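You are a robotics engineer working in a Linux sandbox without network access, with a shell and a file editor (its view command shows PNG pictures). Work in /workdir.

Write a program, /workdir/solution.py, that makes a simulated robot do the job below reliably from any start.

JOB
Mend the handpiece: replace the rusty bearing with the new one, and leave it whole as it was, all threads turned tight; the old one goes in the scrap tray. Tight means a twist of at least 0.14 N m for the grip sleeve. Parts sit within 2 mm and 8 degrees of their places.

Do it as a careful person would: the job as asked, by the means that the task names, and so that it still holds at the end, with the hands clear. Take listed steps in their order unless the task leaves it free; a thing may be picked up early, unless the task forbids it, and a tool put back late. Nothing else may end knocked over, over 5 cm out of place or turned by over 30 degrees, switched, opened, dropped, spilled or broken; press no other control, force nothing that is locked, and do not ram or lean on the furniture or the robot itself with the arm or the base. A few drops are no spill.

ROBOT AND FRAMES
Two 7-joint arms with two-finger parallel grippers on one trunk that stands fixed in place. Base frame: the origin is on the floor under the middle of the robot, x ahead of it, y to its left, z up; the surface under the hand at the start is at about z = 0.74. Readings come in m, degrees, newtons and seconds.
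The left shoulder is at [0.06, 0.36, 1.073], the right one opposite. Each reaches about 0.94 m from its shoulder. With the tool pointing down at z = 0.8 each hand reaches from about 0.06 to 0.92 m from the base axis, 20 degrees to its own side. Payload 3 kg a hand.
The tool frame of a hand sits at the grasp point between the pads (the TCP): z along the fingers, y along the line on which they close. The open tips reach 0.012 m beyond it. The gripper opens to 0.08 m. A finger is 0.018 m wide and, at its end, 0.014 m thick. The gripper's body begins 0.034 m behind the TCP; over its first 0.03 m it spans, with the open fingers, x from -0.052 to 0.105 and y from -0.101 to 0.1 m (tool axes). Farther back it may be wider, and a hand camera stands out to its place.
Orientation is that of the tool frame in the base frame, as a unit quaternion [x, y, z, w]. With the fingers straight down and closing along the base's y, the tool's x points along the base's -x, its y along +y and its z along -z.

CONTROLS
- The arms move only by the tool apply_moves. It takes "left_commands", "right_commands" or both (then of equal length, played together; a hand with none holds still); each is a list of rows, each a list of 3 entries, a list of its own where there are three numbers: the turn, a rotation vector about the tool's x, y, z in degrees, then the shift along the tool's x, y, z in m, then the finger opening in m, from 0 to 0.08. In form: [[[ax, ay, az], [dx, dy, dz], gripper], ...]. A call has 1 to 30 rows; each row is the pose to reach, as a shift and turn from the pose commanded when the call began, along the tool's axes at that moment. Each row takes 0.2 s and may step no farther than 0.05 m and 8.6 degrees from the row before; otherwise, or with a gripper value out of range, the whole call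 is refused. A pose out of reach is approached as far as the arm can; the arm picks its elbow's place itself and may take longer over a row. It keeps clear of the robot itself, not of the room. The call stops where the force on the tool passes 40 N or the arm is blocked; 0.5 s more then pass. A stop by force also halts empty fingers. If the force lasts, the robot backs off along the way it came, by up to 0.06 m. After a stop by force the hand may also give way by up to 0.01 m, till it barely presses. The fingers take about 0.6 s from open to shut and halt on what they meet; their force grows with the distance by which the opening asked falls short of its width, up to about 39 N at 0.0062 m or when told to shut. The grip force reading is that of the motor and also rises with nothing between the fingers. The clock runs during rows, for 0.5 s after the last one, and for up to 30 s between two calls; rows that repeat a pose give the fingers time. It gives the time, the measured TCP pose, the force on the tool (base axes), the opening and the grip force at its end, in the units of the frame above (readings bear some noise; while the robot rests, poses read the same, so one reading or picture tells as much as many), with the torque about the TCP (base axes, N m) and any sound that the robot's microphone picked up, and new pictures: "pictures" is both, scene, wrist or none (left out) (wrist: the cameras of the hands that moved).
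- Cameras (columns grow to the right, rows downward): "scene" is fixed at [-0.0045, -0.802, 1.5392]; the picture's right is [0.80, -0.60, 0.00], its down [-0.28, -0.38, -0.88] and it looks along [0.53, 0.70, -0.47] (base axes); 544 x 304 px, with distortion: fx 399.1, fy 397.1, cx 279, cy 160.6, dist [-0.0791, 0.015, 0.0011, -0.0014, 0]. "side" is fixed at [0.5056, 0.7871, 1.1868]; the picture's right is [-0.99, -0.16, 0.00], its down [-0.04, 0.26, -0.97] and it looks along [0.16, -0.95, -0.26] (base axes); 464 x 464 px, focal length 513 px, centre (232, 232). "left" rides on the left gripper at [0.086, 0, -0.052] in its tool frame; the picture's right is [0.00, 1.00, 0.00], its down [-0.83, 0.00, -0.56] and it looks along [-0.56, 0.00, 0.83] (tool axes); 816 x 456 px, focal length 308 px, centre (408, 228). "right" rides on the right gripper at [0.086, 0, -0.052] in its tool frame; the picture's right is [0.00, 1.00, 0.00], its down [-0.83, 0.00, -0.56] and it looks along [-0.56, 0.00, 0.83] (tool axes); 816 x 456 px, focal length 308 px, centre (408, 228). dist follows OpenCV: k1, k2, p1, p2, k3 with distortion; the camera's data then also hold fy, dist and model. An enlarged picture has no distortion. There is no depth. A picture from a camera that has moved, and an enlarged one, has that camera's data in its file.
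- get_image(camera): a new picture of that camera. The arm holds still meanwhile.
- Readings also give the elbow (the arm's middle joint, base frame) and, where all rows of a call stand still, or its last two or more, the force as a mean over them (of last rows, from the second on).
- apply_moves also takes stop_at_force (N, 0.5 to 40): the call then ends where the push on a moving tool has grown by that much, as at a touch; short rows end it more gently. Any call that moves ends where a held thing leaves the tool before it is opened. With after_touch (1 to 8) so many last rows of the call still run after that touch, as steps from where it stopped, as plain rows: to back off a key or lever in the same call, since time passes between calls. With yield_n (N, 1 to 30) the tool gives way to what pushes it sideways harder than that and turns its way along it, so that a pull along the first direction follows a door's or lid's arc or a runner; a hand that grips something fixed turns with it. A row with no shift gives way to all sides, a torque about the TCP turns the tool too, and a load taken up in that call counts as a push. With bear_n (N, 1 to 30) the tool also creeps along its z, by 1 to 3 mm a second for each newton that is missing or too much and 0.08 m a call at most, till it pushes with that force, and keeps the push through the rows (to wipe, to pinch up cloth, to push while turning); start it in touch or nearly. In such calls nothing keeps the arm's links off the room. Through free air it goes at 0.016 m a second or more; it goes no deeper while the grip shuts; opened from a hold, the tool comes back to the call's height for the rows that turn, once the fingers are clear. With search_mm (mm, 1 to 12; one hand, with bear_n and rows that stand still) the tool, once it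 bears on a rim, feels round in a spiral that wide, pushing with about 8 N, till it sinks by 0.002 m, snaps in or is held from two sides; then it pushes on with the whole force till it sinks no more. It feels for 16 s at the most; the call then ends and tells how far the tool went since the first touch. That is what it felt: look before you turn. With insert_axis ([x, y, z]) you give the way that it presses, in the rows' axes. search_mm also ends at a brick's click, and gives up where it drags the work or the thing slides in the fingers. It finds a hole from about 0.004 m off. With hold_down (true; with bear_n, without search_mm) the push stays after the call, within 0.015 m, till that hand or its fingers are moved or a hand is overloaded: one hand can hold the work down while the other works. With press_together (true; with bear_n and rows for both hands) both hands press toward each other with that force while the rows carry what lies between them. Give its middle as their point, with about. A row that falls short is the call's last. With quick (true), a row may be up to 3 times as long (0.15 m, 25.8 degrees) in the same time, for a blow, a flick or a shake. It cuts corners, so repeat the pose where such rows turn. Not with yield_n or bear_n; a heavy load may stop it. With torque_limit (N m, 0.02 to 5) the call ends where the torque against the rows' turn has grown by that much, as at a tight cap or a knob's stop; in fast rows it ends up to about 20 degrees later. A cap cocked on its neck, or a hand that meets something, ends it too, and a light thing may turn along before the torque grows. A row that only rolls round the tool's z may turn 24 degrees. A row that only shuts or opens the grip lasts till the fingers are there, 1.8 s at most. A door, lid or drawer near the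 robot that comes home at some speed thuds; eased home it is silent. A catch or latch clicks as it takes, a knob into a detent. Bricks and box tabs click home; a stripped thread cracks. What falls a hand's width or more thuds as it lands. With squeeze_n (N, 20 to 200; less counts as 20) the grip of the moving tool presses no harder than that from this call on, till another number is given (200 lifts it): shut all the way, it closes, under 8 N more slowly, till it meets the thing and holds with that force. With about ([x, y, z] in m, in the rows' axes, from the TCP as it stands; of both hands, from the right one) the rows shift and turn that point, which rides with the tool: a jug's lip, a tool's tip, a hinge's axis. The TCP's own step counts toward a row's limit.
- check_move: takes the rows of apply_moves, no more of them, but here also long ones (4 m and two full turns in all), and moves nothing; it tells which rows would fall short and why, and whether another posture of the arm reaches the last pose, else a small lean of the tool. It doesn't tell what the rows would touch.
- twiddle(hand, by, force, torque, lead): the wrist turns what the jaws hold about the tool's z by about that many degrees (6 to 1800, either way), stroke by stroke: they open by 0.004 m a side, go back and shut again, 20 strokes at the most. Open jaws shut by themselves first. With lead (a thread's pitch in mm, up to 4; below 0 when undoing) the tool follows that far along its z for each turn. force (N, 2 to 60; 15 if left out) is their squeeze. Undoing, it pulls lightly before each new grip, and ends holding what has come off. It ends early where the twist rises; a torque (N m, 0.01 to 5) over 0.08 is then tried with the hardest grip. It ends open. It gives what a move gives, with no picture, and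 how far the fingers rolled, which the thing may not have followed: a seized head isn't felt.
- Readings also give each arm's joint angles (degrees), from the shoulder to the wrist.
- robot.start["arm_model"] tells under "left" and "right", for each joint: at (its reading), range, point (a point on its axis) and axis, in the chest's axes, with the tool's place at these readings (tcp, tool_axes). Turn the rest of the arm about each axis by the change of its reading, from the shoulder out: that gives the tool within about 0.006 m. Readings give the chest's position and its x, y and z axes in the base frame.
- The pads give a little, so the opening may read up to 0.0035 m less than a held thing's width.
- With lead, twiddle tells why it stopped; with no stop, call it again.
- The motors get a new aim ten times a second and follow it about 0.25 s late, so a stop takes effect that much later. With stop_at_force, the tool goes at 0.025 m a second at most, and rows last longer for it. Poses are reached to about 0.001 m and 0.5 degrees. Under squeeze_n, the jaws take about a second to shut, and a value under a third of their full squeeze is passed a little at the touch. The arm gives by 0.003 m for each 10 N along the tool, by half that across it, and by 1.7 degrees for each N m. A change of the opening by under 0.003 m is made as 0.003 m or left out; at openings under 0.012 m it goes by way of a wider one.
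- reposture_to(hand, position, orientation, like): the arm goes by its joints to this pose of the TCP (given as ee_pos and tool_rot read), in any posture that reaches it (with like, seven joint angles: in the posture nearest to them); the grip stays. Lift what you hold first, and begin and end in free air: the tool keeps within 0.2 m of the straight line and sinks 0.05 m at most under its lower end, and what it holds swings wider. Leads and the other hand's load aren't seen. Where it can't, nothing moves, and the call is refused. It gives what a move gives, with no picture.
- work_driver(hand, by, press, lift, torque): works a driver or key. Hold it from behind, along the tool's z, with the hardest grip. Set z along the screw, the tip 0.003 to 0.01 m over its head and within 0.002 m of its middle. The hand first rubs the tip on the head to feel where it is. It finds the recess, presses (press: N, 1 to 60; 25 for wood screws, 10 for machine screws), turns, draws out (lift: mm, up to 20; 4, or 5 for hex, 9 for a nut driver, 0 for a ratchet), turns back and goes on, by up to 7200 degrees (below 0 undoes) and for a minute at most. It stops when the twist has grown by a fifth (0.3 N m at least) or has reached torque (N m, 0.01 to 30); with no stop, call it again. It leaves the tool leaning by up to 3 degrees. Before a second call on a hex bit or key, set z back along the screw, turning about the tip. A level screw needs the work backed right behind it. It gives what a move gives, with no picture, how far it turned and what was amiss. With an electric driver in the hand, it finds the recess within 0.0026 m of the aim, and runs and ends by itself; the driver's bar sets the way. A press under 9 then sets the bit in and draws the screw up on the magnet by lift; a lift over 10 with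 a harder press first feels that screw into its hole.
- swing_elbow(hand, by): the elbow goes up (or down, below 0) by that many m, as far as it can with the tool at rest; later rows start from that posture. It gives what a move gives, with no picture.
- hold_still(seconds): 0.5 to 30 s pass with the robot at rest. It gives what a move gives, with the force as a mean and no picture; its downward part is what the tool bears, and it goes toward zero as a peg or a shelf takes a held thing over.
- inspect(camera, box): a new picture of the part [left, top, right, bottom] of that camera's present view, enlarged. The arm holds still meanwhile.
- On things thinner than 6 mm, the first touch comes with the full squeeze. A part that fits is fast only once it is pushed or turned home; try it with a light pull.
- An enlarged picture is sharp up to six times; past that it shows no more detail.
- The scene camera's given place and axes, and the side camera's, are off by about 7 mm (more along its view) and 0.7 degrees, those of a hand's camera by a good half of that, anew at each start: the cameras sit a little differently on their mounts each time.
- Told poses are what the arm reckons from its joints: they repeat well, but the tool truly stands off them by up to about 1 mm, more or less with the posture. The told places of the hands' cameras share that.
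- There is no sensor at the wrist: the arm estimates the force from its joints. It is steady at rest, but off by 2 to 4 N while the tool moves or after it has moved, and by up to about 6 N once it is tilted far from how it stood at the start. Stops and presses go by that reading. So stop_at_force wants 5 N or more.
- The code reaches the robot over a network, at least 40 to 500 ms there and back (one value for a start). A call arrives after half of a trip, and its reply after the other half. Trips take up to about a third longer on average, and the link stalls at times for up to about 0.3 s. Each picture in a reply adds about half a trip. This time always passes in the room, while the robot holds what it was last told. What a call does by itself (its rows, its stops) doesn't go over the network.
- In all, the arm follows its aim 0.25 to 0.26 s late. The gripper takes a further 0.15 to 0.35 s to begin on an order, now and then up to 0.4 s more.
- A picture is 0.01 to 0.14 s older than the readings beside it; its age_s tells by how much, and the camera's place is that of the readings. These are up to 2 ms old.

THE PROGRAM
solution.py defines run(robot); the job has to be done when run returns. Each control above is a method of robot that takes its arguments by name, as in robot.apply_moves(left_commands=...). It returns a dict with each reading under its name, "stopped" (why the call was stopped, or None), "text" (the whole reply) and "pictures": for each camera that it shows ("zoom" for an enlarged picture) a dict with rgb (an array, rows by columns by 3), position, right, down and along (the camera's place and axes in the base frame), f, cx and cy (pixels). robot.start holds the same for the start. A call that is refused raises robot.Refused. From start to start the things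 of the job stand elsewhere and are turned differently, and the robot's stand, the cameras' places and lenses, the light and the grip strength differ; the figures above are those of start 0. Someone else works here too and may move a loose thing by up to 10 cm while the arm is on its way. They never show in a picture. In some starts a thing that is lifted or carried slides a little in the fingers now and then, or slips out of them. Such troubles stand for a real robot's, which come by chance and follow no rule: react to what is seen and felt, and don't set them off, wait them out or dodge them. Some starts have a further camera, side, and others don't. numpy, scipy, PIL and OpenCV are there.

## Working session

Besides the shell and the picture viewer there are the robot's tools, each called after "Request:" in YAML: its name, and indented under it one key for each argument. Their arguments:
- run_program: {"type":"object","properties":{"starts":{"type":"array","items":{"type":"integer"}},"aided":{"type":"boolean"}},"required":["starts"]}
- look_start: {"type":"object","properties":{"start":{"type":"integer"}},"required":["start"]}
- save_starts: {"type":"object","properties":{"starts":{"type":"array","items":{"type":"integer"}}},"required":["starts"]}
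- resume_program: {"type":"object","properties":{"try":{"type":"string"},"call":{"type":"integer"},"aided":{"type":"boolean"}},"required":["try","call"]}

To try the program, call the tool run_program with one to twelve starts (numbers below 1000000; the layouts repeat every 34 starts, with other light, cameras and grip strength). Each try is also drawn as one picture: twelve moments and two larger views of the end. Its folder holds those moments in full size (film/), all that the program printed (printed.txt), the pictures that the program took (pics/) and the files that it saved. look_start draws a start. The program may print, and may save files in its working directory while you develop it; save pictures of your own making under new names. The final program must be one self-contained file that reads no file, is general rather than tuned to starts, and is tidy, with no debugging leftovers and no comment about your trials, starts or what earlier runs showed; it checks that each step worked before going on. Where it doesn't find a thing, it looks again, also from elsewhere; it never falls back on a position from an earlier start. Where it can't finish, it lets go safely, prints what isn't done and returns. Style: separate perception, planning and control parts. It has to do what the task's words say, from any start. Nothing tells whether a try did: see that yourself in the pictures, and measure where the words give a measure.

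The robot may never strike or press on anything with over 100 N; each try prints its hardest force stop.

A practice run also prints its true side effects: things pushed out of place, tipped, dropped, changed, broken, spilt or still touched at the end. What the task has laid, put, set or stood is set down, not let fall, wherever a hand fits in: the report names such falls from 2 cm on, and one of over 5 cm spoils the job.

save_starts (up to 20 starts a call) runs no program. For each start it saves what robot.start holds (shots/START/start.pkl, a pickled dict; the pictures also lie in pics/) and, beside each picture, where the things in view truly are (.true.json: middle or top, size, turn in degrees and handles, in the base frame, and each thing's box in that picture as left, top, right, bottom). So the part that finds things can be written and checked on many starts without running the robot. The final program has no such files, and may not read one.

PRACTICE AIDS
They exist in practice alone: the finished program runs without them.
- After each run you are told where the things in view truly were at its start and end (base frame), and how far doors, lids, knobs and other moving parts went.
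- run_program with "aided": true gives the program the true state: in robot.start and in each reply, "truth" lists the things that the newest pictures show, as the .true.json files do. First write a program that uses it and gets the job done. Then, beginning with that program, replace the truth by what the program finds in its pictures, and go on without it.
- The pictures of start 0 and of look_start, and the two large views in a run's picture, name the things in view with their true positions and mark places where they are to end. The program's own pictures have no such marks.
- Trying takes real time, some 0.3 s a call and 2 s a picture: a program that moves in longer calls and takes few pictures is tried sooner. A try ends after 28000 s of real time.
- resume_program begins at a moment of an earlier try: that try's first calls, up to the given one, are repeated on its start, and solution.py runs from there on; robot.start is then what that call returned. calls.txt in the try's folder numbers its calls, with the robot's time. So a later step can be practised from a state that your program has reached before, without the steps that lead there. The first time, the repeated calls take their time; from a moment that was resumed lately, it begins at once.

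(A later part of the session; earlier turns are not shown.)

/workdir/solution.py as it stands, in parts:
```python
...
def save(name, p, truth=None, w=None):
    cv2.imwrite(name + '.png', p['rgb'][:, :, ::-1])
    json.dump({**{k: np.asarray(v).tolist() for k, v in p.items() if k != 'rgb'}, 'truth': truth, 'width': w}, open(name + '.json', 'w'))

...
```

```bash
cd /workdir && ls && cat dev/base.py && cat dev/t_tear.py && cat dev/mk.sh last.sh mont.py && ls runs | tail -30
```

```text
dev
last.sh
mont.py
pics
runs
shots
solution.py
start0
v
import numpy as np, cv2, json
from scipy.spatial.transform import Rotation as Rot
np.set_printoptions(precision=4, suppress=True, linewidth=160)
CAM = np.array([0.086, 0, -0.052])
UP = np.array([0, 0, 1.0])
CT = np.array([[0, 1, 0], [-0.8263, 0, -0.5633], [-0.5633, 0, 0.8263]]).T

def tool(az, tilt=0.0):
    a = np.radians(az)
    x = np.array([np.cos(a), np.sin(a), 0]); z = -UP
    return np.column_stack([x, np.cross(z, x), z]) @ Rot.from_euler('y', tilt, degrees=True).as_matrix()
def rv(R): return Rot.from_matrix(R).as_rotvec(degrees=True)
def rm(v): return Rot.from_rotvec(v, degrees=True).as_matrix()
def heard(r): return ''.join(l[7:] for l in r['text'].split('\n') if 'heard' in l)

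class Hand:
    def __init__(s, robot, side):
        s.robot, s.side = robot, side
        s.take(robot.start); s.grip = s.w if s.r[side + '_grasp_force'] < 5 else 0.0; s.reset()
    def reset(s):
        s.ap, s.aR = s.p.copy(), s.R.copy(); s.vp = s.vr = 1.0
    def take(s, r):
        s.r = r; k = s.side
        s.p = np.array(r[k + '_ee_pos']); s.R = Rot.from_quat(r[k + '_tool_rot']).as_matrix()
        s.F = np.array(r[k + '_wrist_force']); s.T = np.array(r[k + '_wrist_torque']); s.w = r[k + '_width']
        s.q = np.array(r[k + '_joint angles'])
        return r
    def show(s, tag=''):
        r = s.r
        extra = [l for l in r['text'].split('\n') if not l.startswith(('left_', 'right_', 'chest', 'time_s', 'left joints', 'right joints', 'stops so far')) and l != r['stopped']]
        print(f"[{tag}] t={r['time_s']} p={s.p} F={s.F} T={s.T} w={s.w} g={r[s.side+'_grasp_force']} q7={s.q[6]} stop={(r['stopped'] or '')[:70]}", extra or '')
    def play(s, poses, free=True, **kw):
        rows = [[list(rv(s.aR.T @ R)), list(s.aR.T @ (p - s.ap)), s.grip] for p, R in poses]
        r = s.take(s.robot.apply_moves(**{s.side + '_commands': rows}, **kw))
        p, R = poses[-1]
        if r['stopped'] or 'out of reach' in r['text'] or 'bear_n' in kw or 'yield_n' in kw:
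            if r['stopped'] and 'as far along' in r['stopped'] and 'bear_n' not in kw and np.linalg.norm(p - s.ap) > 1e-4 and np.linalg.norm(rv(s.aR.T @ R)) < 1:
                d = (p - s.ap) / np.linalg.norm(p - s.ap); s.ap = s.ap + d * (d @ (s.p - s.ap)); s.vp += 0.5
            else: s.reset()
            return r
        s.vp += (np.linalg.norm(p - s.ap) / 0.1) ** 2 * (s.vr + 0.05) + 0.02; s.vr += 0.02
        s.ap, s.aR = np.array(p), R
        if free:
            g = s.vp / (s.vp + 1); s.ap = s.ap + g * (s.p - s.ap); s.vp *= 1 - g
            g = s.vr / (s.vr + 1); s.aR = s.aR @ rm(g * rv(s.aR.T @ s.R)); s.vr *= 1 - g
        return r
    def go(s, p=None, R=None, grip=None, step=0.03, astep=8.0, hold=0, **kw):
        p = s.ap if p is None else np.array(p, float); R = s.aR if R is None else R
        if grip is not None: s.grip = grip
        while True:
            d = p - s.ap; v = rv(s.aR.T @ R)
            n = int(max(1, np.ceil(np.linalg.norm(d) / step), np.ceil(np.linalg.norm(v) / astep)))
            m = min(n, 30 - hold)
            poses = [(s.ap + d * i / n, s.aR @ rm(v * i / n)) for i in range(1, m + 1)]
            r = s.play(poses + [poses[-1]] * hold, **kw)
            if m == n or r['stopped']: return r
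    def fine(s, p, R, tol=0.0003, n=10):
        p = np.array(p, float); s.go(p, R)
        for i in range(n):
            e = p - s.p
            if np.linalg.norm(e[:2]) < tol and abs(e[2]) < 0.0006: break
            w = np.array([np.cos(2.4 * i), np.sin(2.4 * i), 2.0]) * 0.001
            s.play([(p + w, R), (p, R), (p, R)])
        return i
    def jaws(s, w, n=4, **kw):
        s.grip = w
        return s.play([(s.ap, s.aR)] * n, free=w > 0, **kw)
    def look_at(s, target, cam_pos):
        al = np.array(target) - cam_pos; al /= np.linalg.norm(al)
        right = -np.cross(al, UP); right /= np.linalg.norm(right)
        R = np.column_stack([right, np.cross(al, right), al]) @ CT.T
        return np.array(cam_pos) - R @ CAM, R
    def campic(s):
        return s.robot.get_image(camera=s.side)['pictures'][s.side]
    def zoom(s, P, size, name):
        v = (s.R @ CT).T @ (np.array(P) - s.p - s.R @ CAM)
        u, v, d = 408 + 308.3 * v[0] / v[2], 228 + 308.3 * v[1] / v[2], v[2]
        h = max(38, 308.3 * size / d / 2); w = h * 816 / 456
        u = np.clip(u, w, 816 - w); v = np.clip(v, h, 456 - h)
        r = s.robot.inspect(camera=s.side, box=[int(u - w), int(v - h), int(u + w), int(v + h)])
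        save(name, r['pictures']['zoom'], r.get('truth'), s.w); return r

def save(name, p, truth=None, w=None):
    cv2.imwrite(name + '.png', p['rgb'][:, :, ::-1])
    json.dump({**{k: np.asarray(v).tolist() for k, v in p.items() if k != 'rgb'}, 'truth': truth, 'width': w}, open(name + '.json', 'w'))

def truth(r, names=None):
    for x in r.get('truth') or []:
        if 'centre' in x and (names is None or any(n in x['name'] for n in names)):
            print('   ', x['name'], x['centre'], 'yaw', x['yaw'], 'tilt', x['tilt'], x['foot_top_z'])

def ring_tcp(c, zb, az, t, ahead=0.001, clear=0.0008):
    R = tool(az, t); a = np.radians(az)
    corner = np.array([c[0] - ahead * np.cos(a), c[1] - ahead * np.sin(a), zb + clear])
    return corner - R @ np.array([-0.009, 0, 0.012]), R

def profile(L, d, n, until=None):
    z0 = L.p[2]; o = []
    for i in range(n):
        L.go(L.ap + [0, 0, d], free=False, hold=1)
        o.append('%.1f:%.0f,%.0f,%.0f%s' % (L.p[2] * 1000, L.F[0], L.F[1], L.F[2], heard(L.r)))
        if L.r['stopped'] or (until and until(L)): break
    print('  ', ' '.join(o), L.w, L.r['stopped'])
    return not L.r['stopped']
Z = lambda z: np.array([0, 0, z])
def tear(robot, L, H, AZ):
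    B = H + [0.08, 0.2, 0]
    L.go(H + Z(1.0), tool(90)); L.go(R=tool(AZ, 20), grip=0.02)
    p, R = ring_tcp(H, 0.902, AZ, 20, ahead=0.003, clear=0); L.go(p + Z(0.03), R); L.fine(p, R); L.jaws(0, 6, squeeze_n=200)
    profile(L, 0.001, 12, lambda L: L.p[2] > p[2] + 0.002)
    L.go(p + Z(0.035), step=0.003, free=False)
    off = p - H - Z(0.868)
    L.go(B + off + Z(0.92)); L.fine(B + off + Z(0.764), R)
    L.go(B + off + Z(0.743), step=0.002, stop_at_force=6)
    if L.p[2] > off[2] + 0.75: print('no hole'); return
    L.jaws(0.02); L.go(L.ap + Z(0.16))
    def park(Q, p_rel, R, name, w):
        L.go(Q + p_rel + Z(0.9)); L.go(Q + p_rel + Z(0.748), R); L.go(Q + p_rel + Z(0.734), step=0.002, stop_at_force=6)
        L.jaws(w); L.go(Q + p_rel + Z(0.92))
    R = tool(AZ); p = H + Z(0.877); L.go(H + Z(0.94), R, grip=0.04); L.fine(p, R); L.jaws(0, 6); print('cone', heard(L.r))
    if not profile(L, 0.001, 16, lambda L: L.p[2] > 0.881): return
    L.go(H + Z(0.91), step=0.005)
    park(H + [-0.11, 0.23, 0], Z(0.014), R, 'cone', 0.04)
    L.go(H + Z(0.92), R); L.fine(H + Z(0.8495), R); L.jaws(0, 6)
    for k in range(4):
        L.take(robot.twiddle(hand='left', by=-1800, force=30, lead=-1.0)); L.reset()
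        if L.w < 0.03: break
    else: return
    L.grip = 0; L.go(H + Z(0.928), step=0.005); L.go(R=tool(AZ + 170)); L.go(R=tool(AZ + 80)); L.go(R=R)
    park(H + [-0.03, 0.23, 0], Z(0.034), R, 'sleeve', 0.045)
    return park
#!/bin/bash
cat /workdir/dev/base.py /dev/stdin > /workdir/solution.py
#!/bin/bash
R=$(ls -d /workdir/runs/* | tail -1); echo $R; cat $R/printed.txt | cut -c1-${1:-220}
import sys
from PIL import Image, ImageDraw
# usage: mont.py out cols [rot] files...
out=sys.argv[1]; cols=int(sys.argv[2]); fs=sys.argv[3:]
rot=0; sc=1.0
while fs[0].startswith('-'):
    if fs[0]=='-r': rot=180
    if fs[0].startswith('-s'): sc=float(fs[0][2:])
    fs=fs[1:]
ims=[Image.open(f).convert('RGB').rotate(rot) for f in fs]
ims=[i.resize((int(i.width*sc),int(i.height*sc)),Image.LANCZOS) for i in ims]
w=max(i.width for i in ims); h=max(i.height for i in ims)
W=Image.new('RGB',(w*cols,h*((len(ims)+cols-1)//cols)))
for k,(i,f) in enumerate(zip(ims,fs)):
    ImageDraw.Draw(i).text((4,4),f.split('/')[-1],fill='yellow')
    W.paste(i,((k%cols)*w,(k//cols)*h))
W.save(out,quality=92)
003_start0
004_start0
005_start0
006_start0
007_start0
008_start0
009_start0
010_start0
011_start0
012_start0
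013_start0
014_start0
015_start0
016_start0
017_start0
018_start0
019_start0
019_start16
019_start20
019_start34
019_start6
019_start7
```

```bash
cd /workdir && ls runs/018_start0 runs/018_start0/pics | head -150; python3 - <<'E'
import pickle
s=pickle.load(open('shots/0/start.pkl','rb'))
for k,v in s.items():
    if k=='pictures':
        for c,p in v.items():
            print(c,{a:(b if a!='rgb' else b.shape) for a,b in p.items()})
    elif k=='text': pass
    else: print(k,v)
E
```

```text
runs/018_start0:
bur_block.json
bur_block.png
bur_held.json
bur_held.png
bur_parked.json
bur_parked.png
bur_seat.json
bur_seat.png
calls.txt
cone_held.json
cone_held.png
cone_parked.json
cone_parked.png
cone_seat.json
cone_seat.png
film
film.png
hand0.json
hand0.png
hand1.json
hand1.png
o_all.json
o_all.png
o_bur_held.json
o_bur_held.png
o_cone_held.json
o_cone_held.png
o_red_seat.json
o_red_seat.png
o_sleeve_held.json
o_sleeve_held.png
pics
printed.txt
red_seat.json
red_seat.png
sleeve_held.json
sleeve_held.png
sleeve_parked.json
sleeve_parked.png
sleeve_seat.json
sleeve_seat.png
solution.py

runs/018_start0/pics:
000_left.json
000_left.png
000_right.json
000_right.png
000_scene.json
000_scene.png
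000_side.json
000_side.png
005_zoom.json
005_zoom.png
006_zoom.json
006_zoom.png
009_zoom.json
009_zoom.png
015_zoom.json
015_zoom.png
031_zoom.json
031_zoom.png
032_zoom.json
032_zoom.png
036_zoom.json
036_zoom.png
041_zoom.json
041_zoom.png
045_zoom.json
045_zoom.png
059_zoom.json
059_zoom.png
060_zoom.json
060_zoom.png
067_zoom.json
067_zoom.png
071_zoom.json
071_zoom.png
085_zoom.json
085_zoom.png
086_zoom.json
086_zoom.png
093_zoom.json
093_zoom.png
096_zoom.json
096_zoom.png
097_zoom.json
097_zoom.png
stopped None
time_s 0.0
left_ee_pos [0.5174, 0.2413, 1.1432]
left_tool_rot [0.0, 1.0, -0.001, 0.0]
left_wrist_force [0.0, 0.0, 0.0]
left_wrist_torque [0.0, 0.0, 0.0]
left_width 0.08
left_grasp_force 0.1
left_joint angles [8.8, -15.6, 5.2, 124.9, 1.5, 70.7, 13.3]
left_elbow [0.0531, 0.3542, 1.399]
right_ee_pos [0.6516, -0.2207, 1.1597]
right_tool_rot [0.0, 1.0, 0.0, 0.0]
right_wrist_force [0.0, 0.0, 0.0]
right_wrist_torque [0.0, 0.0, 0.0]
right_width 0.08
right_grasp_force 0.2
right_joint angles [8.5, 8.3, 5.1, 94.9, -0.7, 76.8, 13.8]
right_elbow [0.1839, -0.3339, 1.3741]
chest position [-0.0001, -0.0, 1.0729]
chest axes [[1.0, -0.0002, 0.0], [0.0002, 1.0, 0.0], [0.0, 0.0, 1.0]]
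scene {'position': array([-0.0045, -0.802 ,  1.5392]), 'right': array([ 0.7995, -0.6007,  0.    ]), 'down': array([-0.2843, -0.3784, -0.8809]), 'along': array([ 0.5292,  0.7043, -0.4733]), 'f': 399.1, 'cx': 279.0, 'cy': 160.6, 'fy': 397.1, 'dist': array([-0.0791,  0.015 ,  0.0011, -0.0014,  0.    ]), 'model': 'radial', 'age_s': 0.081, 'rgb': (304, 544, 3)}
right {'position': array([ 0.5658, -0.2208,  1.2122]), 'right': array([-5.0e-04,  1.0e+00,  1.6e-03]), 'down': array([ 8.263e-01, -5.000e-04,  5.633e-01]), 'along': array([ 0.5633,  0.0016, -0.8263]), 'f': 308.3, 'cx': 408.0, 'cy': 228.0, 'age_s': 0.089, 'rgb': (456, 816, 3)}
left {'position': array([0.4313, 0.2415, 1.1955]), 'right': array([-6.e-04,  1.e+00,  4.e-04]), 'down': array([8.261e-01, 3.000e-04, 5.634e-01]), 'along': array([ 5.634e-01,  7.000e-04, -8.261e-01]), 'f': 308.3, 'cx': 408.0, 'cy': 228.0, 'age_s': 0.096, 'rgb': (456, 816, 3)}
side {'position': array([0.5056, 0.7871, 1.1868]), 'right': array([-0.9863, -0.1649,  0.    ]), 'down': array([-0.043 ,  0.2574, -0.9654]), 'along': array([ 0.1592, -0.9521, -0.2609]), 'f': 513.0, 'cx': 232.0, 'cy': 232.0, 'age_s': 0.089, 'rgb': (464, 464, 3)}
arm_model {'left': {'at': [8.78, -15.63, 5.19, 124.9, 1.55, 70.68, 13.26], 'range': [[-164.0, 164.0], [-99.0, 99.0], [-164.0, 164.0], [6.0, 174.0], [-164.0, 164.0], [-33.0, 179.0], [-209.0, 119.0]], 'point': [[0.06, 0.36, 0.0], [0.06, 0.36, 0.0], [-0.0241, 0.373, 0.3043], [0.0529, 0.3535, 0.3265], [0.4317, 0.262, 0.2772], [0.4317, 0.262, 0.2772], [0.5173, 0.2416, 0.1702]], 'axis': [[0.0, 0.0, -1.0], [0.1526, 0.9883, 0.0], [0.2662, -0.0411, -0.963], [0.238, 0.971, 0.0243], [-0.9184, 0.2168, 0.331], [0.2294, 0.9733, -0.0012], [0.0004, 0.0011, 1.0]], 'slides': [False, False, False, False, False, False, False], 'tcp': [0.5173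, 0.2415, 0.0702], 'tool_axes': [[-1.0, 0.0, 0.0004], [0.0, 1.0, -0.0011], [-0.0004, -0.0011, -1.0]]}, 'right': {'at': [8.53, 8.3, 5.12, 94.89, -0.74, 76.85, 13.77], 'range': [[-164.0, 164.0], [-99.0, 99.0], [-164.0, 164.0], [6.0, 174.0], [-164.0, 164.0], [-33.0, 179.0], [-209.0, 119.0]], 'point': [[0.06, -0.36, 0.0], [0.06, -0.36, 0.0], [0.1051, -0.3532, 0.3127], [0.1844, -0.3339, 0.3008], [0.5661, -0.2415, 0.2937], [0.5661, -0.2415, 0.2937], [0.6515, -0.2205, 0.1867]], 'axis': [[0.0, 0.0, 1.0], [-0.1484, 0.9889, 0.0], [0.1428, 0.0214, 0.9895], [-0.2351, 0.9719, 0.0129], [0.9457, 0.2318, -0.2277], [-0.238, 0.9713, 0.0003], [-0.0003, 0.0002, -1.0]], 'slides': [False, False, False, False, False, False, False], 'tcp': [0.6515, -0.2205, 0.0867], 'tool_axes': [[-1.0, 0.0, 0.0003], [0.0, 1.0, 0.0002], [-0.0003, 0.0002, -1.0]]}}
```

```bash
cd /workdir && python3 mont.py v/a.jpg 2 -r runs/018_start0/{hand0,hand1,bur_seat,bur_held,cone_seat,cone_held}.png && python3 mont.py v/b.jpg 2 -r runs/018_start0/{sleeve_seat,sleeve_held,red_seat,sleeve_parked,cone_parked,bur_block}.png && python3 mont.py v/c.jpg 2 runs/018_start0/o_{all,bur_held,cone_held,sleeve_held,red_seat}.png start0/pics/000_left.png
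```

```text
(no output)
```

View /workdir/v/a.jpg

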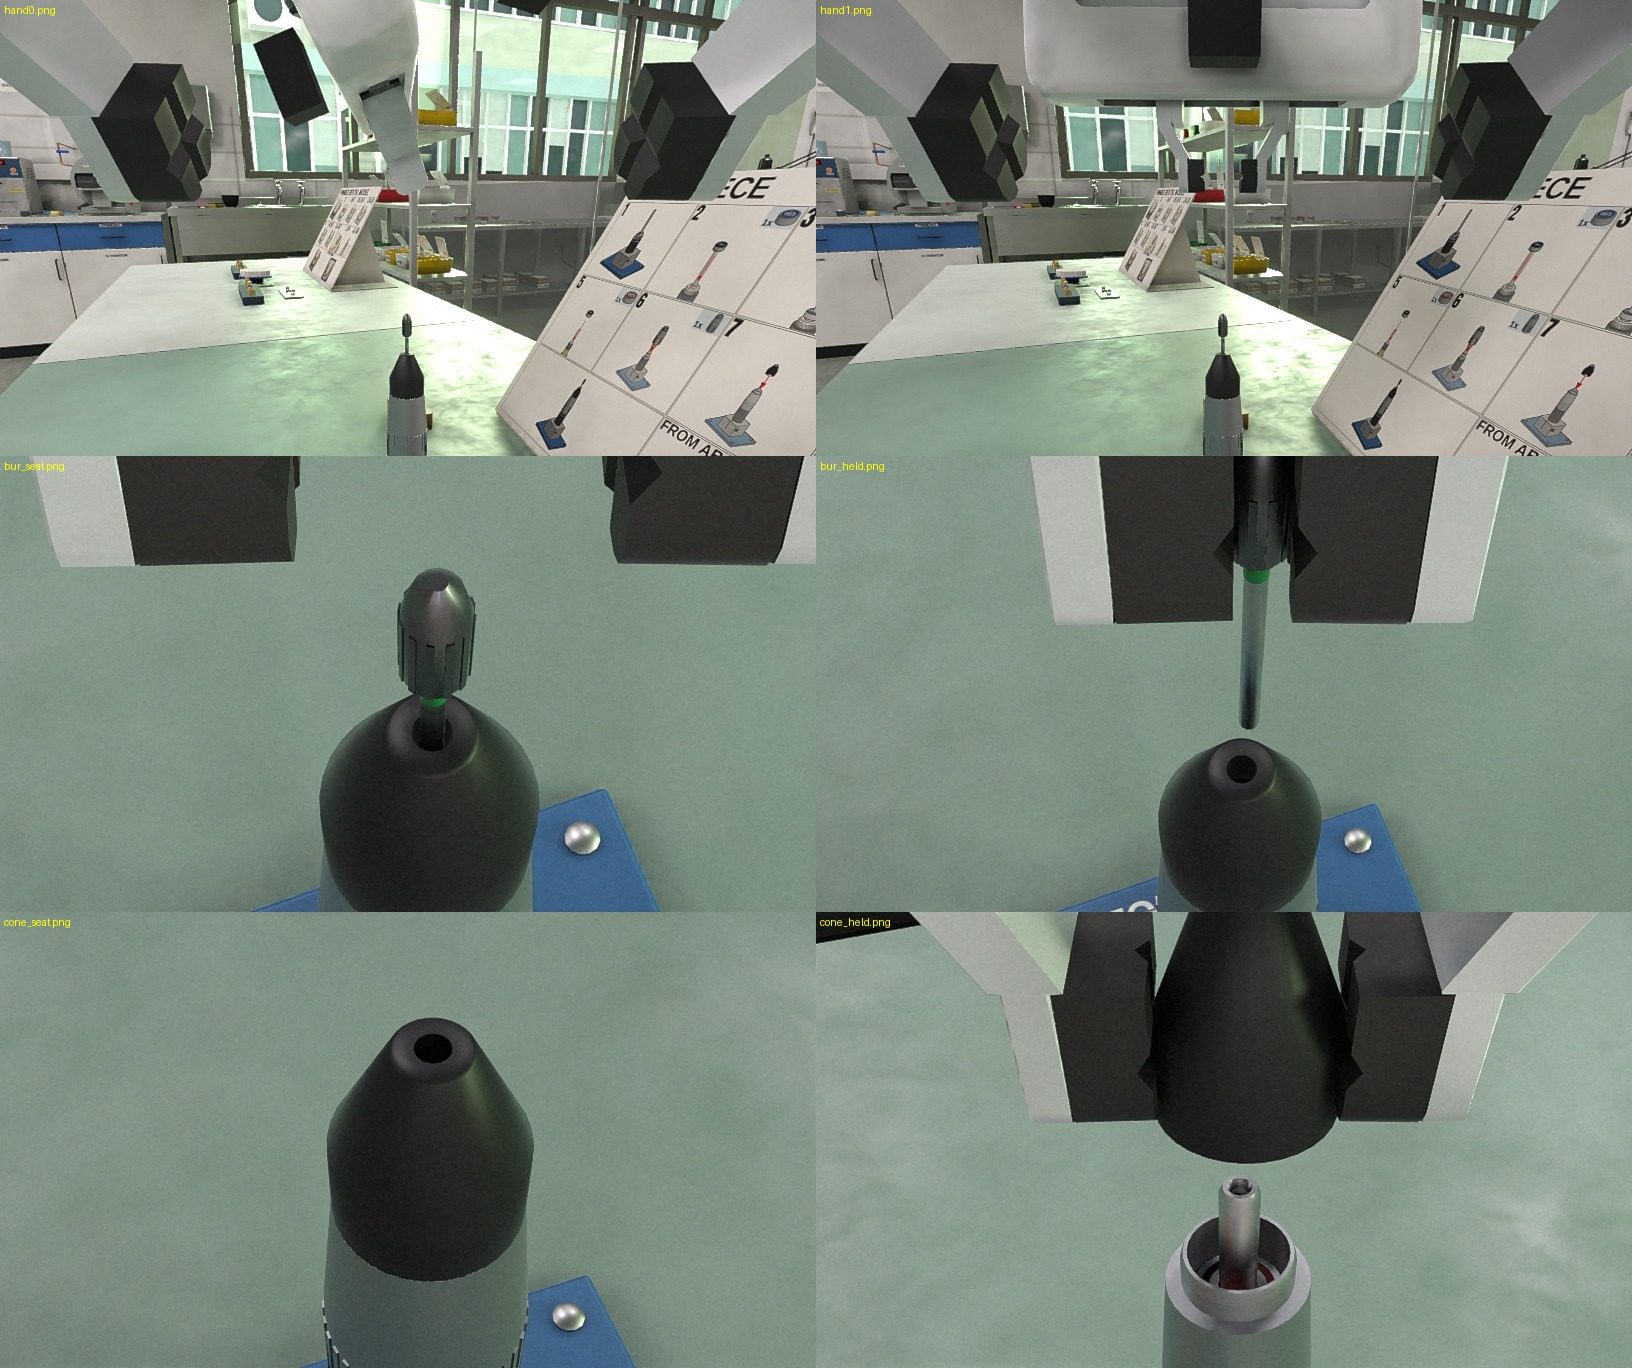

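View /workdir/v/b.jpg

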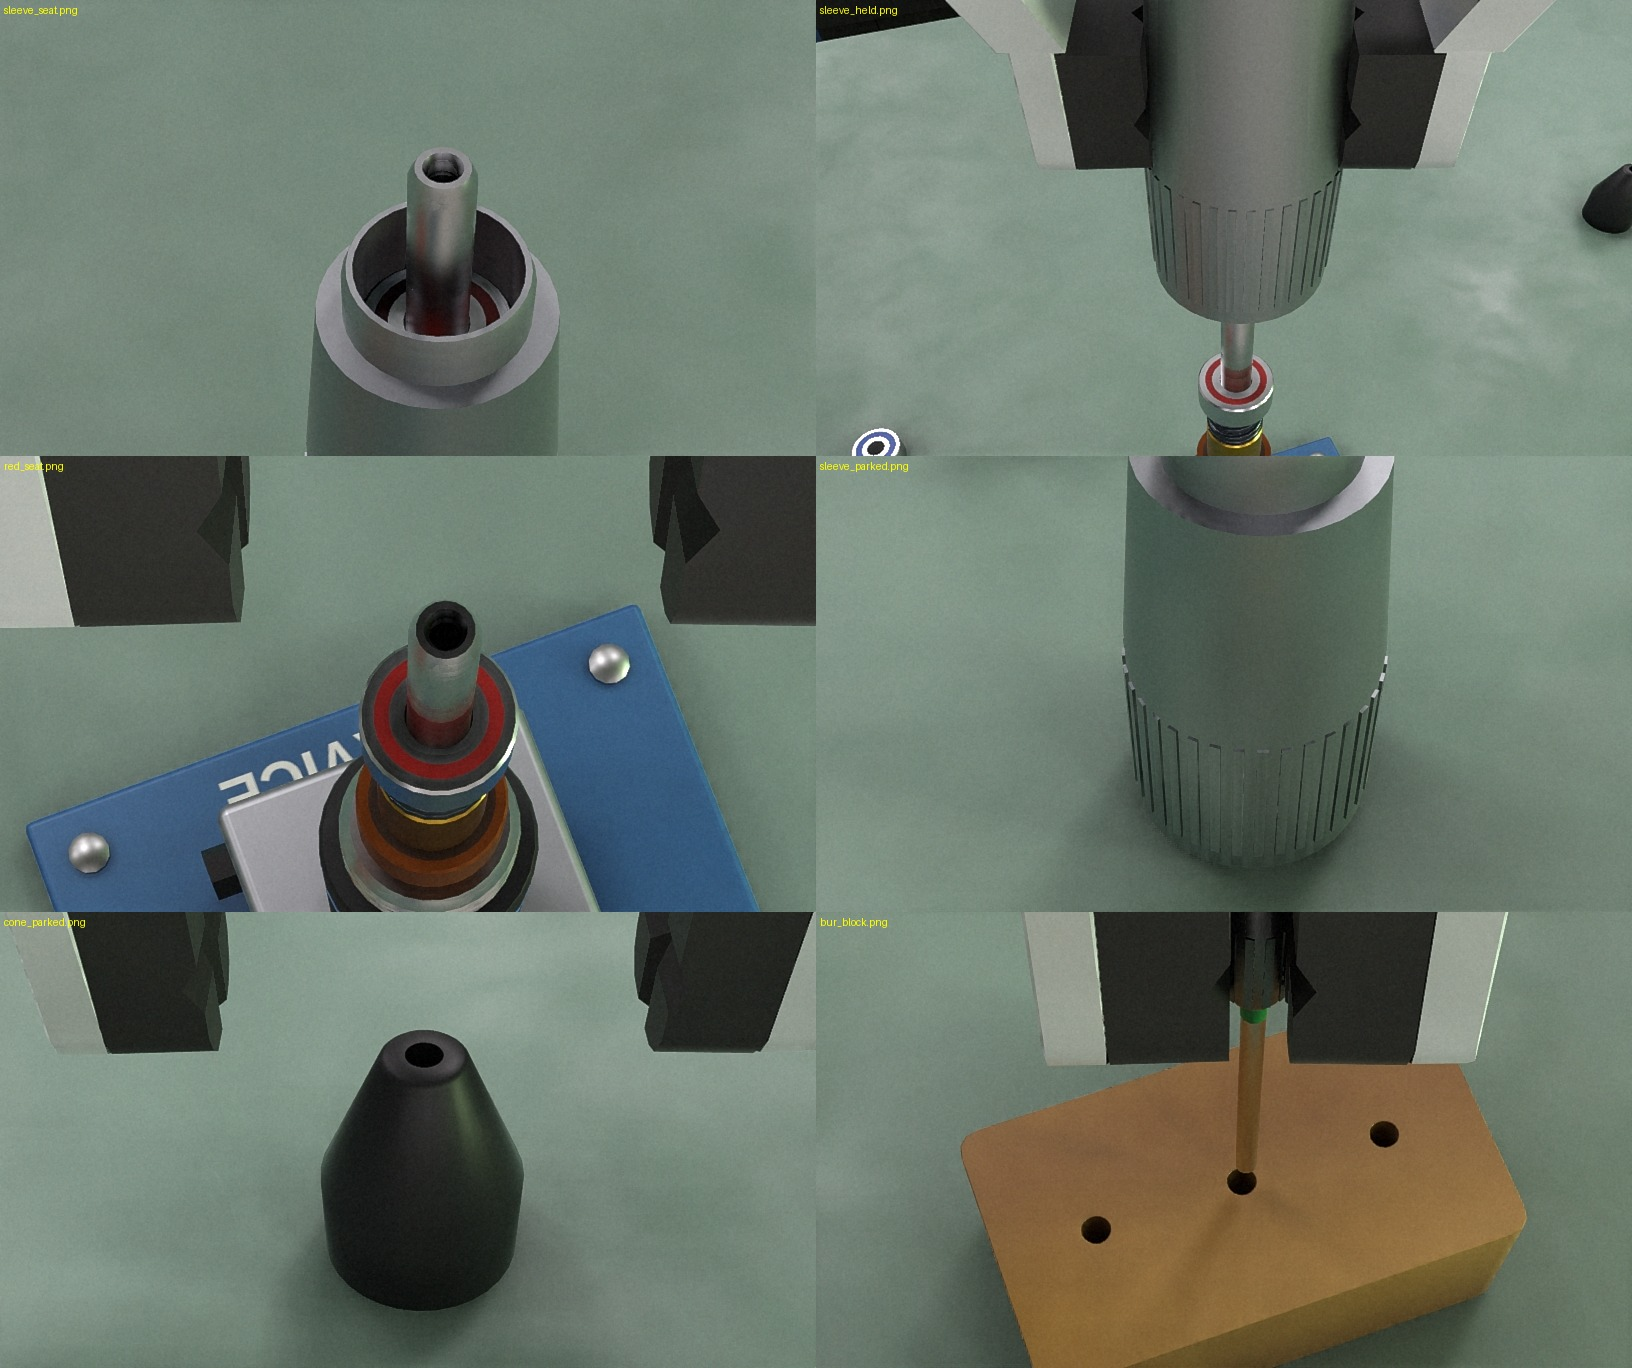

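View /workdir/v/c.jpg

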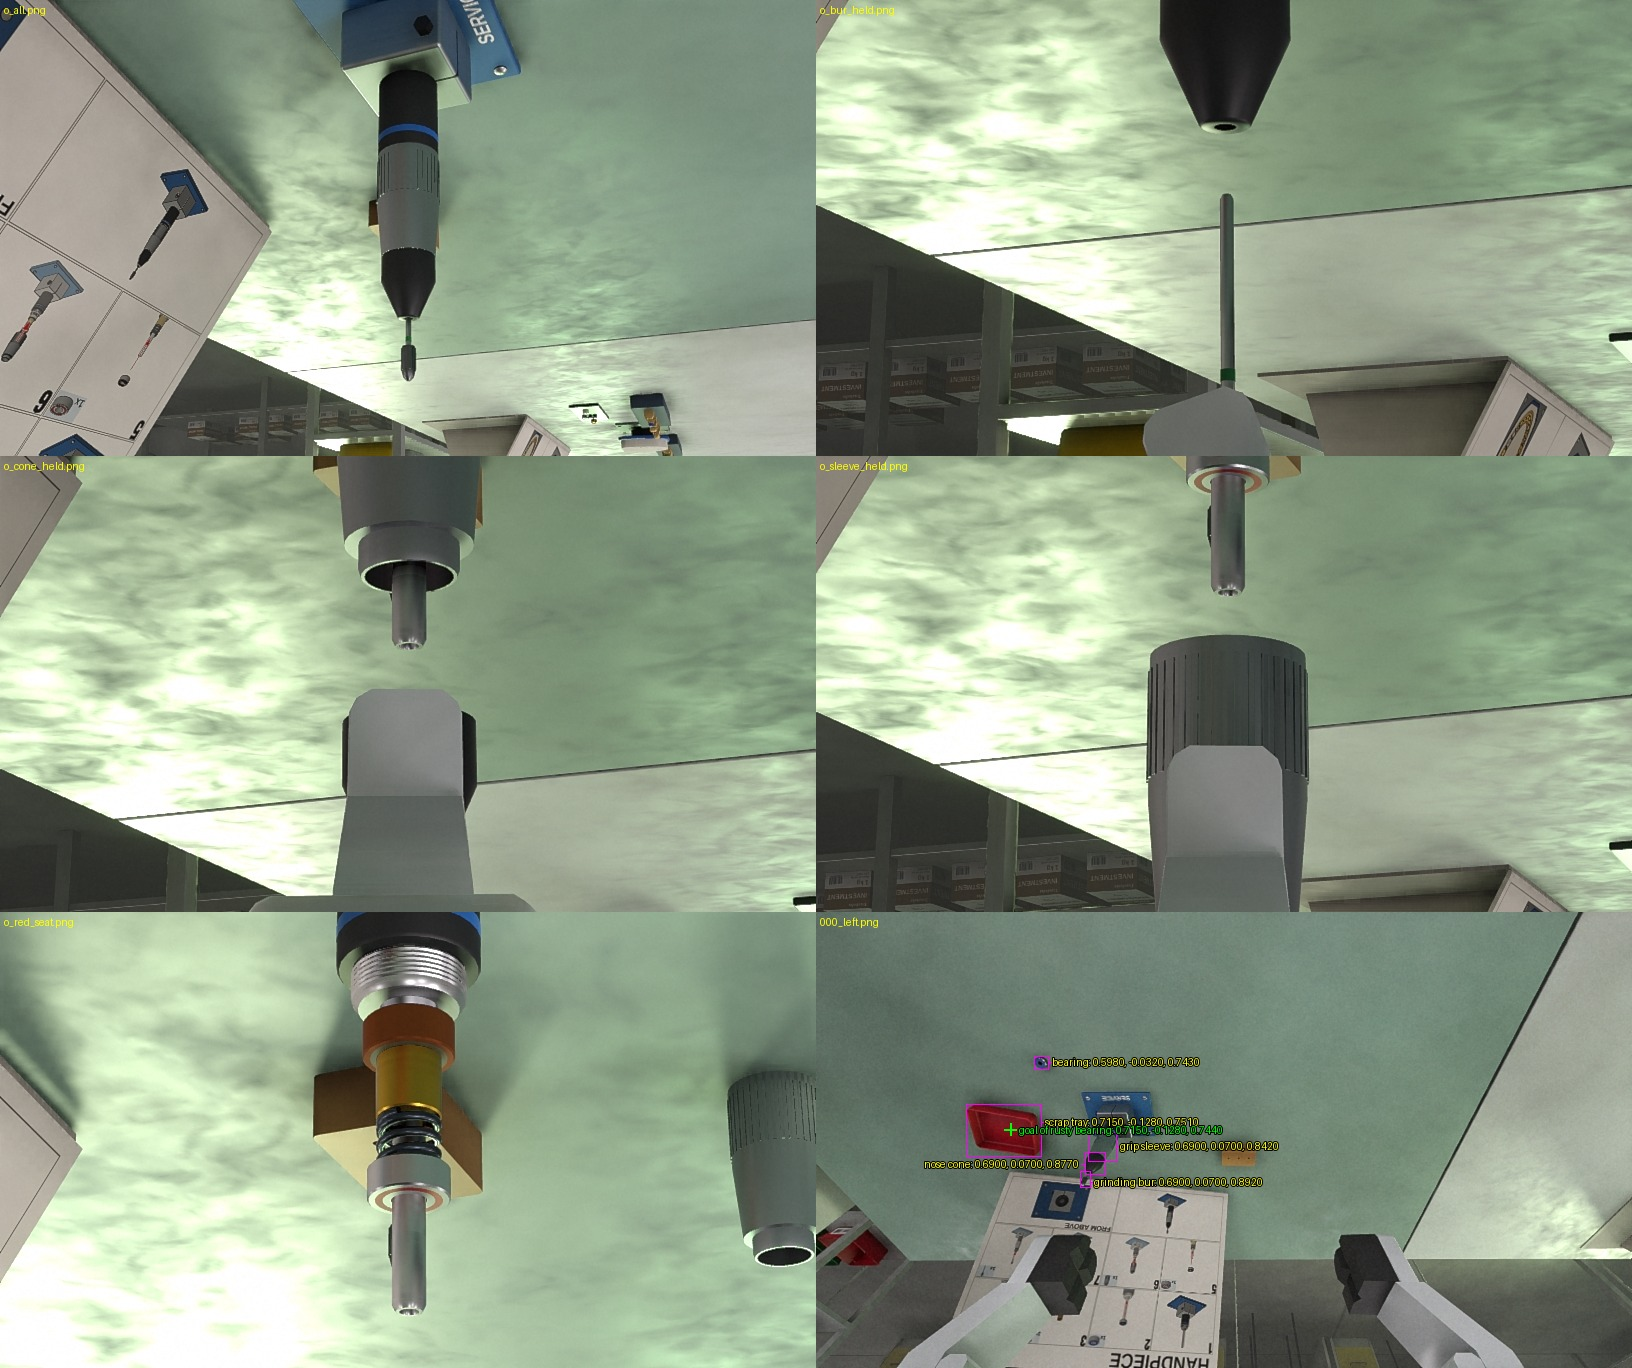

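```bash
cd /workdir && python3 - <<'E'
from PIL import Image, ImageEnhance
import numpy as np
im=Image.open('runs/018_start0/hand0.png').convert('RGB').rotate(180)
a=im.crop((70,40,250,220)).resize((720,720),Image.LANCZOS)
b=im.crop((590,40,770,220)).resize((720,720),Image.LANCZOS)
W=Image.new('RGB',(1440,720));W.paste(a,(0,0));W.paste(b,(720,0))
x=np.asarray(W)/255.
Image.fromarray((x**0.55*255).astype('uint8')).save('v/a.jpg',quality=92)
E
cat runs/019_start0/solution.py | sed -n '/^def run/,$p'; cat runs/019_start0/printed.txt | cut -c1-400 | tail -20
```

```text
def run(robot):
    L, Rr = Hand(robot, 'left'), Hand(robot, 'right')
    H = np.array([t['centre'] for t in robot.start['truth'] if t['name'] == 'grip sleeve'][0]) * [1, 1, 0]
    AZ = np.degrees(np.arctan2(H[1] - 0.36, H[0] - 0.06))
    Rr.go([0.45, -0.4, 1.1])
    park = tear(robot, L, H, AZ)
    if not park: return
    for k, (name, zb, clear) in enumerate([('red', 0.855, -0.004), ('spring', 0.845, 0.0012), ('spacer', 0.833, 0.0012), ('rusty', 0.826, -0.002)]):
        p, R = ring_tcp(H, zb, AZ, 30, clear=clear, ahead=0.002)
        L.go([p[0], p[1], 0.92], R, grip=0.026)
        L.go(p + Z(0.002), R, step=0.01, stop_at_force=8); L.fine(p, R)
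        L.jaws(0.0, 6); L.show(name)
        if not profile(L, 0.006 if k in (0, 3) else 0.02, 30, lambda L: L.p[2] > p[2] + 0.89 - zb): return
        L.go(p + Z(0.895 - zb), R)
        truth(L.zoom(H + Z(0.893), 0.03, name + '_held'), [name])
        if k < 3: park(H + [-0.07 - 0.01 * k, 0.09 - 0.04 * k, 0], p - H - Z(zb + min(clear, 0)), R, name, 0.026)
   916.2:1,1,-3 916.3:0,1,-6 921.0:2,0,1pop 0.0049 None
cone 
   877.2:2,-2,1 877.2:3,-3,-1 877.2:4,-3,-3 877.3:4,-3,-5 877.3:5,-4,-6 883.3:2,0,1pop 0.0216 None
[red] t=205.4 p=[0.6898 0.0698 0.8661] F=[ 1.5 -2.3 -1. ] T=[0.11 0.39 0.02] w=0.0132 g=38.9 q7=-143.8 stop= 
   866.1:4,-4,-12 867.4:5,-4,-19 877.7:-1,-0,-18 884.3:-2,-0,-18 890.2:-3,-1,-18 903.0:-0,-1,0 0.0131 None
    red bearing [0.69, 0.071, 0.895] yaw -92.0 tilt 2 [0.892, 0.898]
[spring] t=233.2 p=[0.6899 0.0701 0.861 ] F=[ 0.2 -0.7 -1. ] T=[ 0.09  0.29 -0.02] w=0.0103 g=39.2 q7=-143.1 stop= 
   880.6:3,-1,0 901.4:1,-2,0 920.7:1,0,1 0.0104 None
    preload spring [0.689, 0.069, 0.901] yaw -91.0 tilt 1 [0.895, 0.906]
[spacer] t=255.8 p=[0.6896 0.07   0.8489] F=[ 0.8 -0.5 -0.1] T=[ 0.17  0.33 -0.05] w=0.0105 g=39.4 q7=-138.5 stop= 
   868.8:-1,0,-1 888.6:0,-1,0 909.2:1,0,-0 0.0105 None
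    brass spacer [0.69, 0.07, 0.901] yaw -90.0 tilt 0 [0.895, 0.907]
[rusty] t=281.5 p=[0.6899 0.07   0.8393] F=[-0.1 -1.1 -1.8] T=[-0.01  0.32  0.01] w=0.015 g=39.3 q7=-137.1 stop= 
   839.6:2,-3,-11 842.6:3,-3,-17 852.0:-2,-1,-17 857.9:-3,-1,-16 864.5:-5,-1,-16 870.3:-4,-0,-16 883.0:2,-2,-0 883.0:-1,-1,-11 883.0:1,-4,-26 883.0:0,-4,-36 883.0:-4,-1,-8 0.0056 stopped in row 2 (left hand): the force on the tool passed its limit at 48 N (the readings are from after the stop); the commanded pose is now the measured one
```

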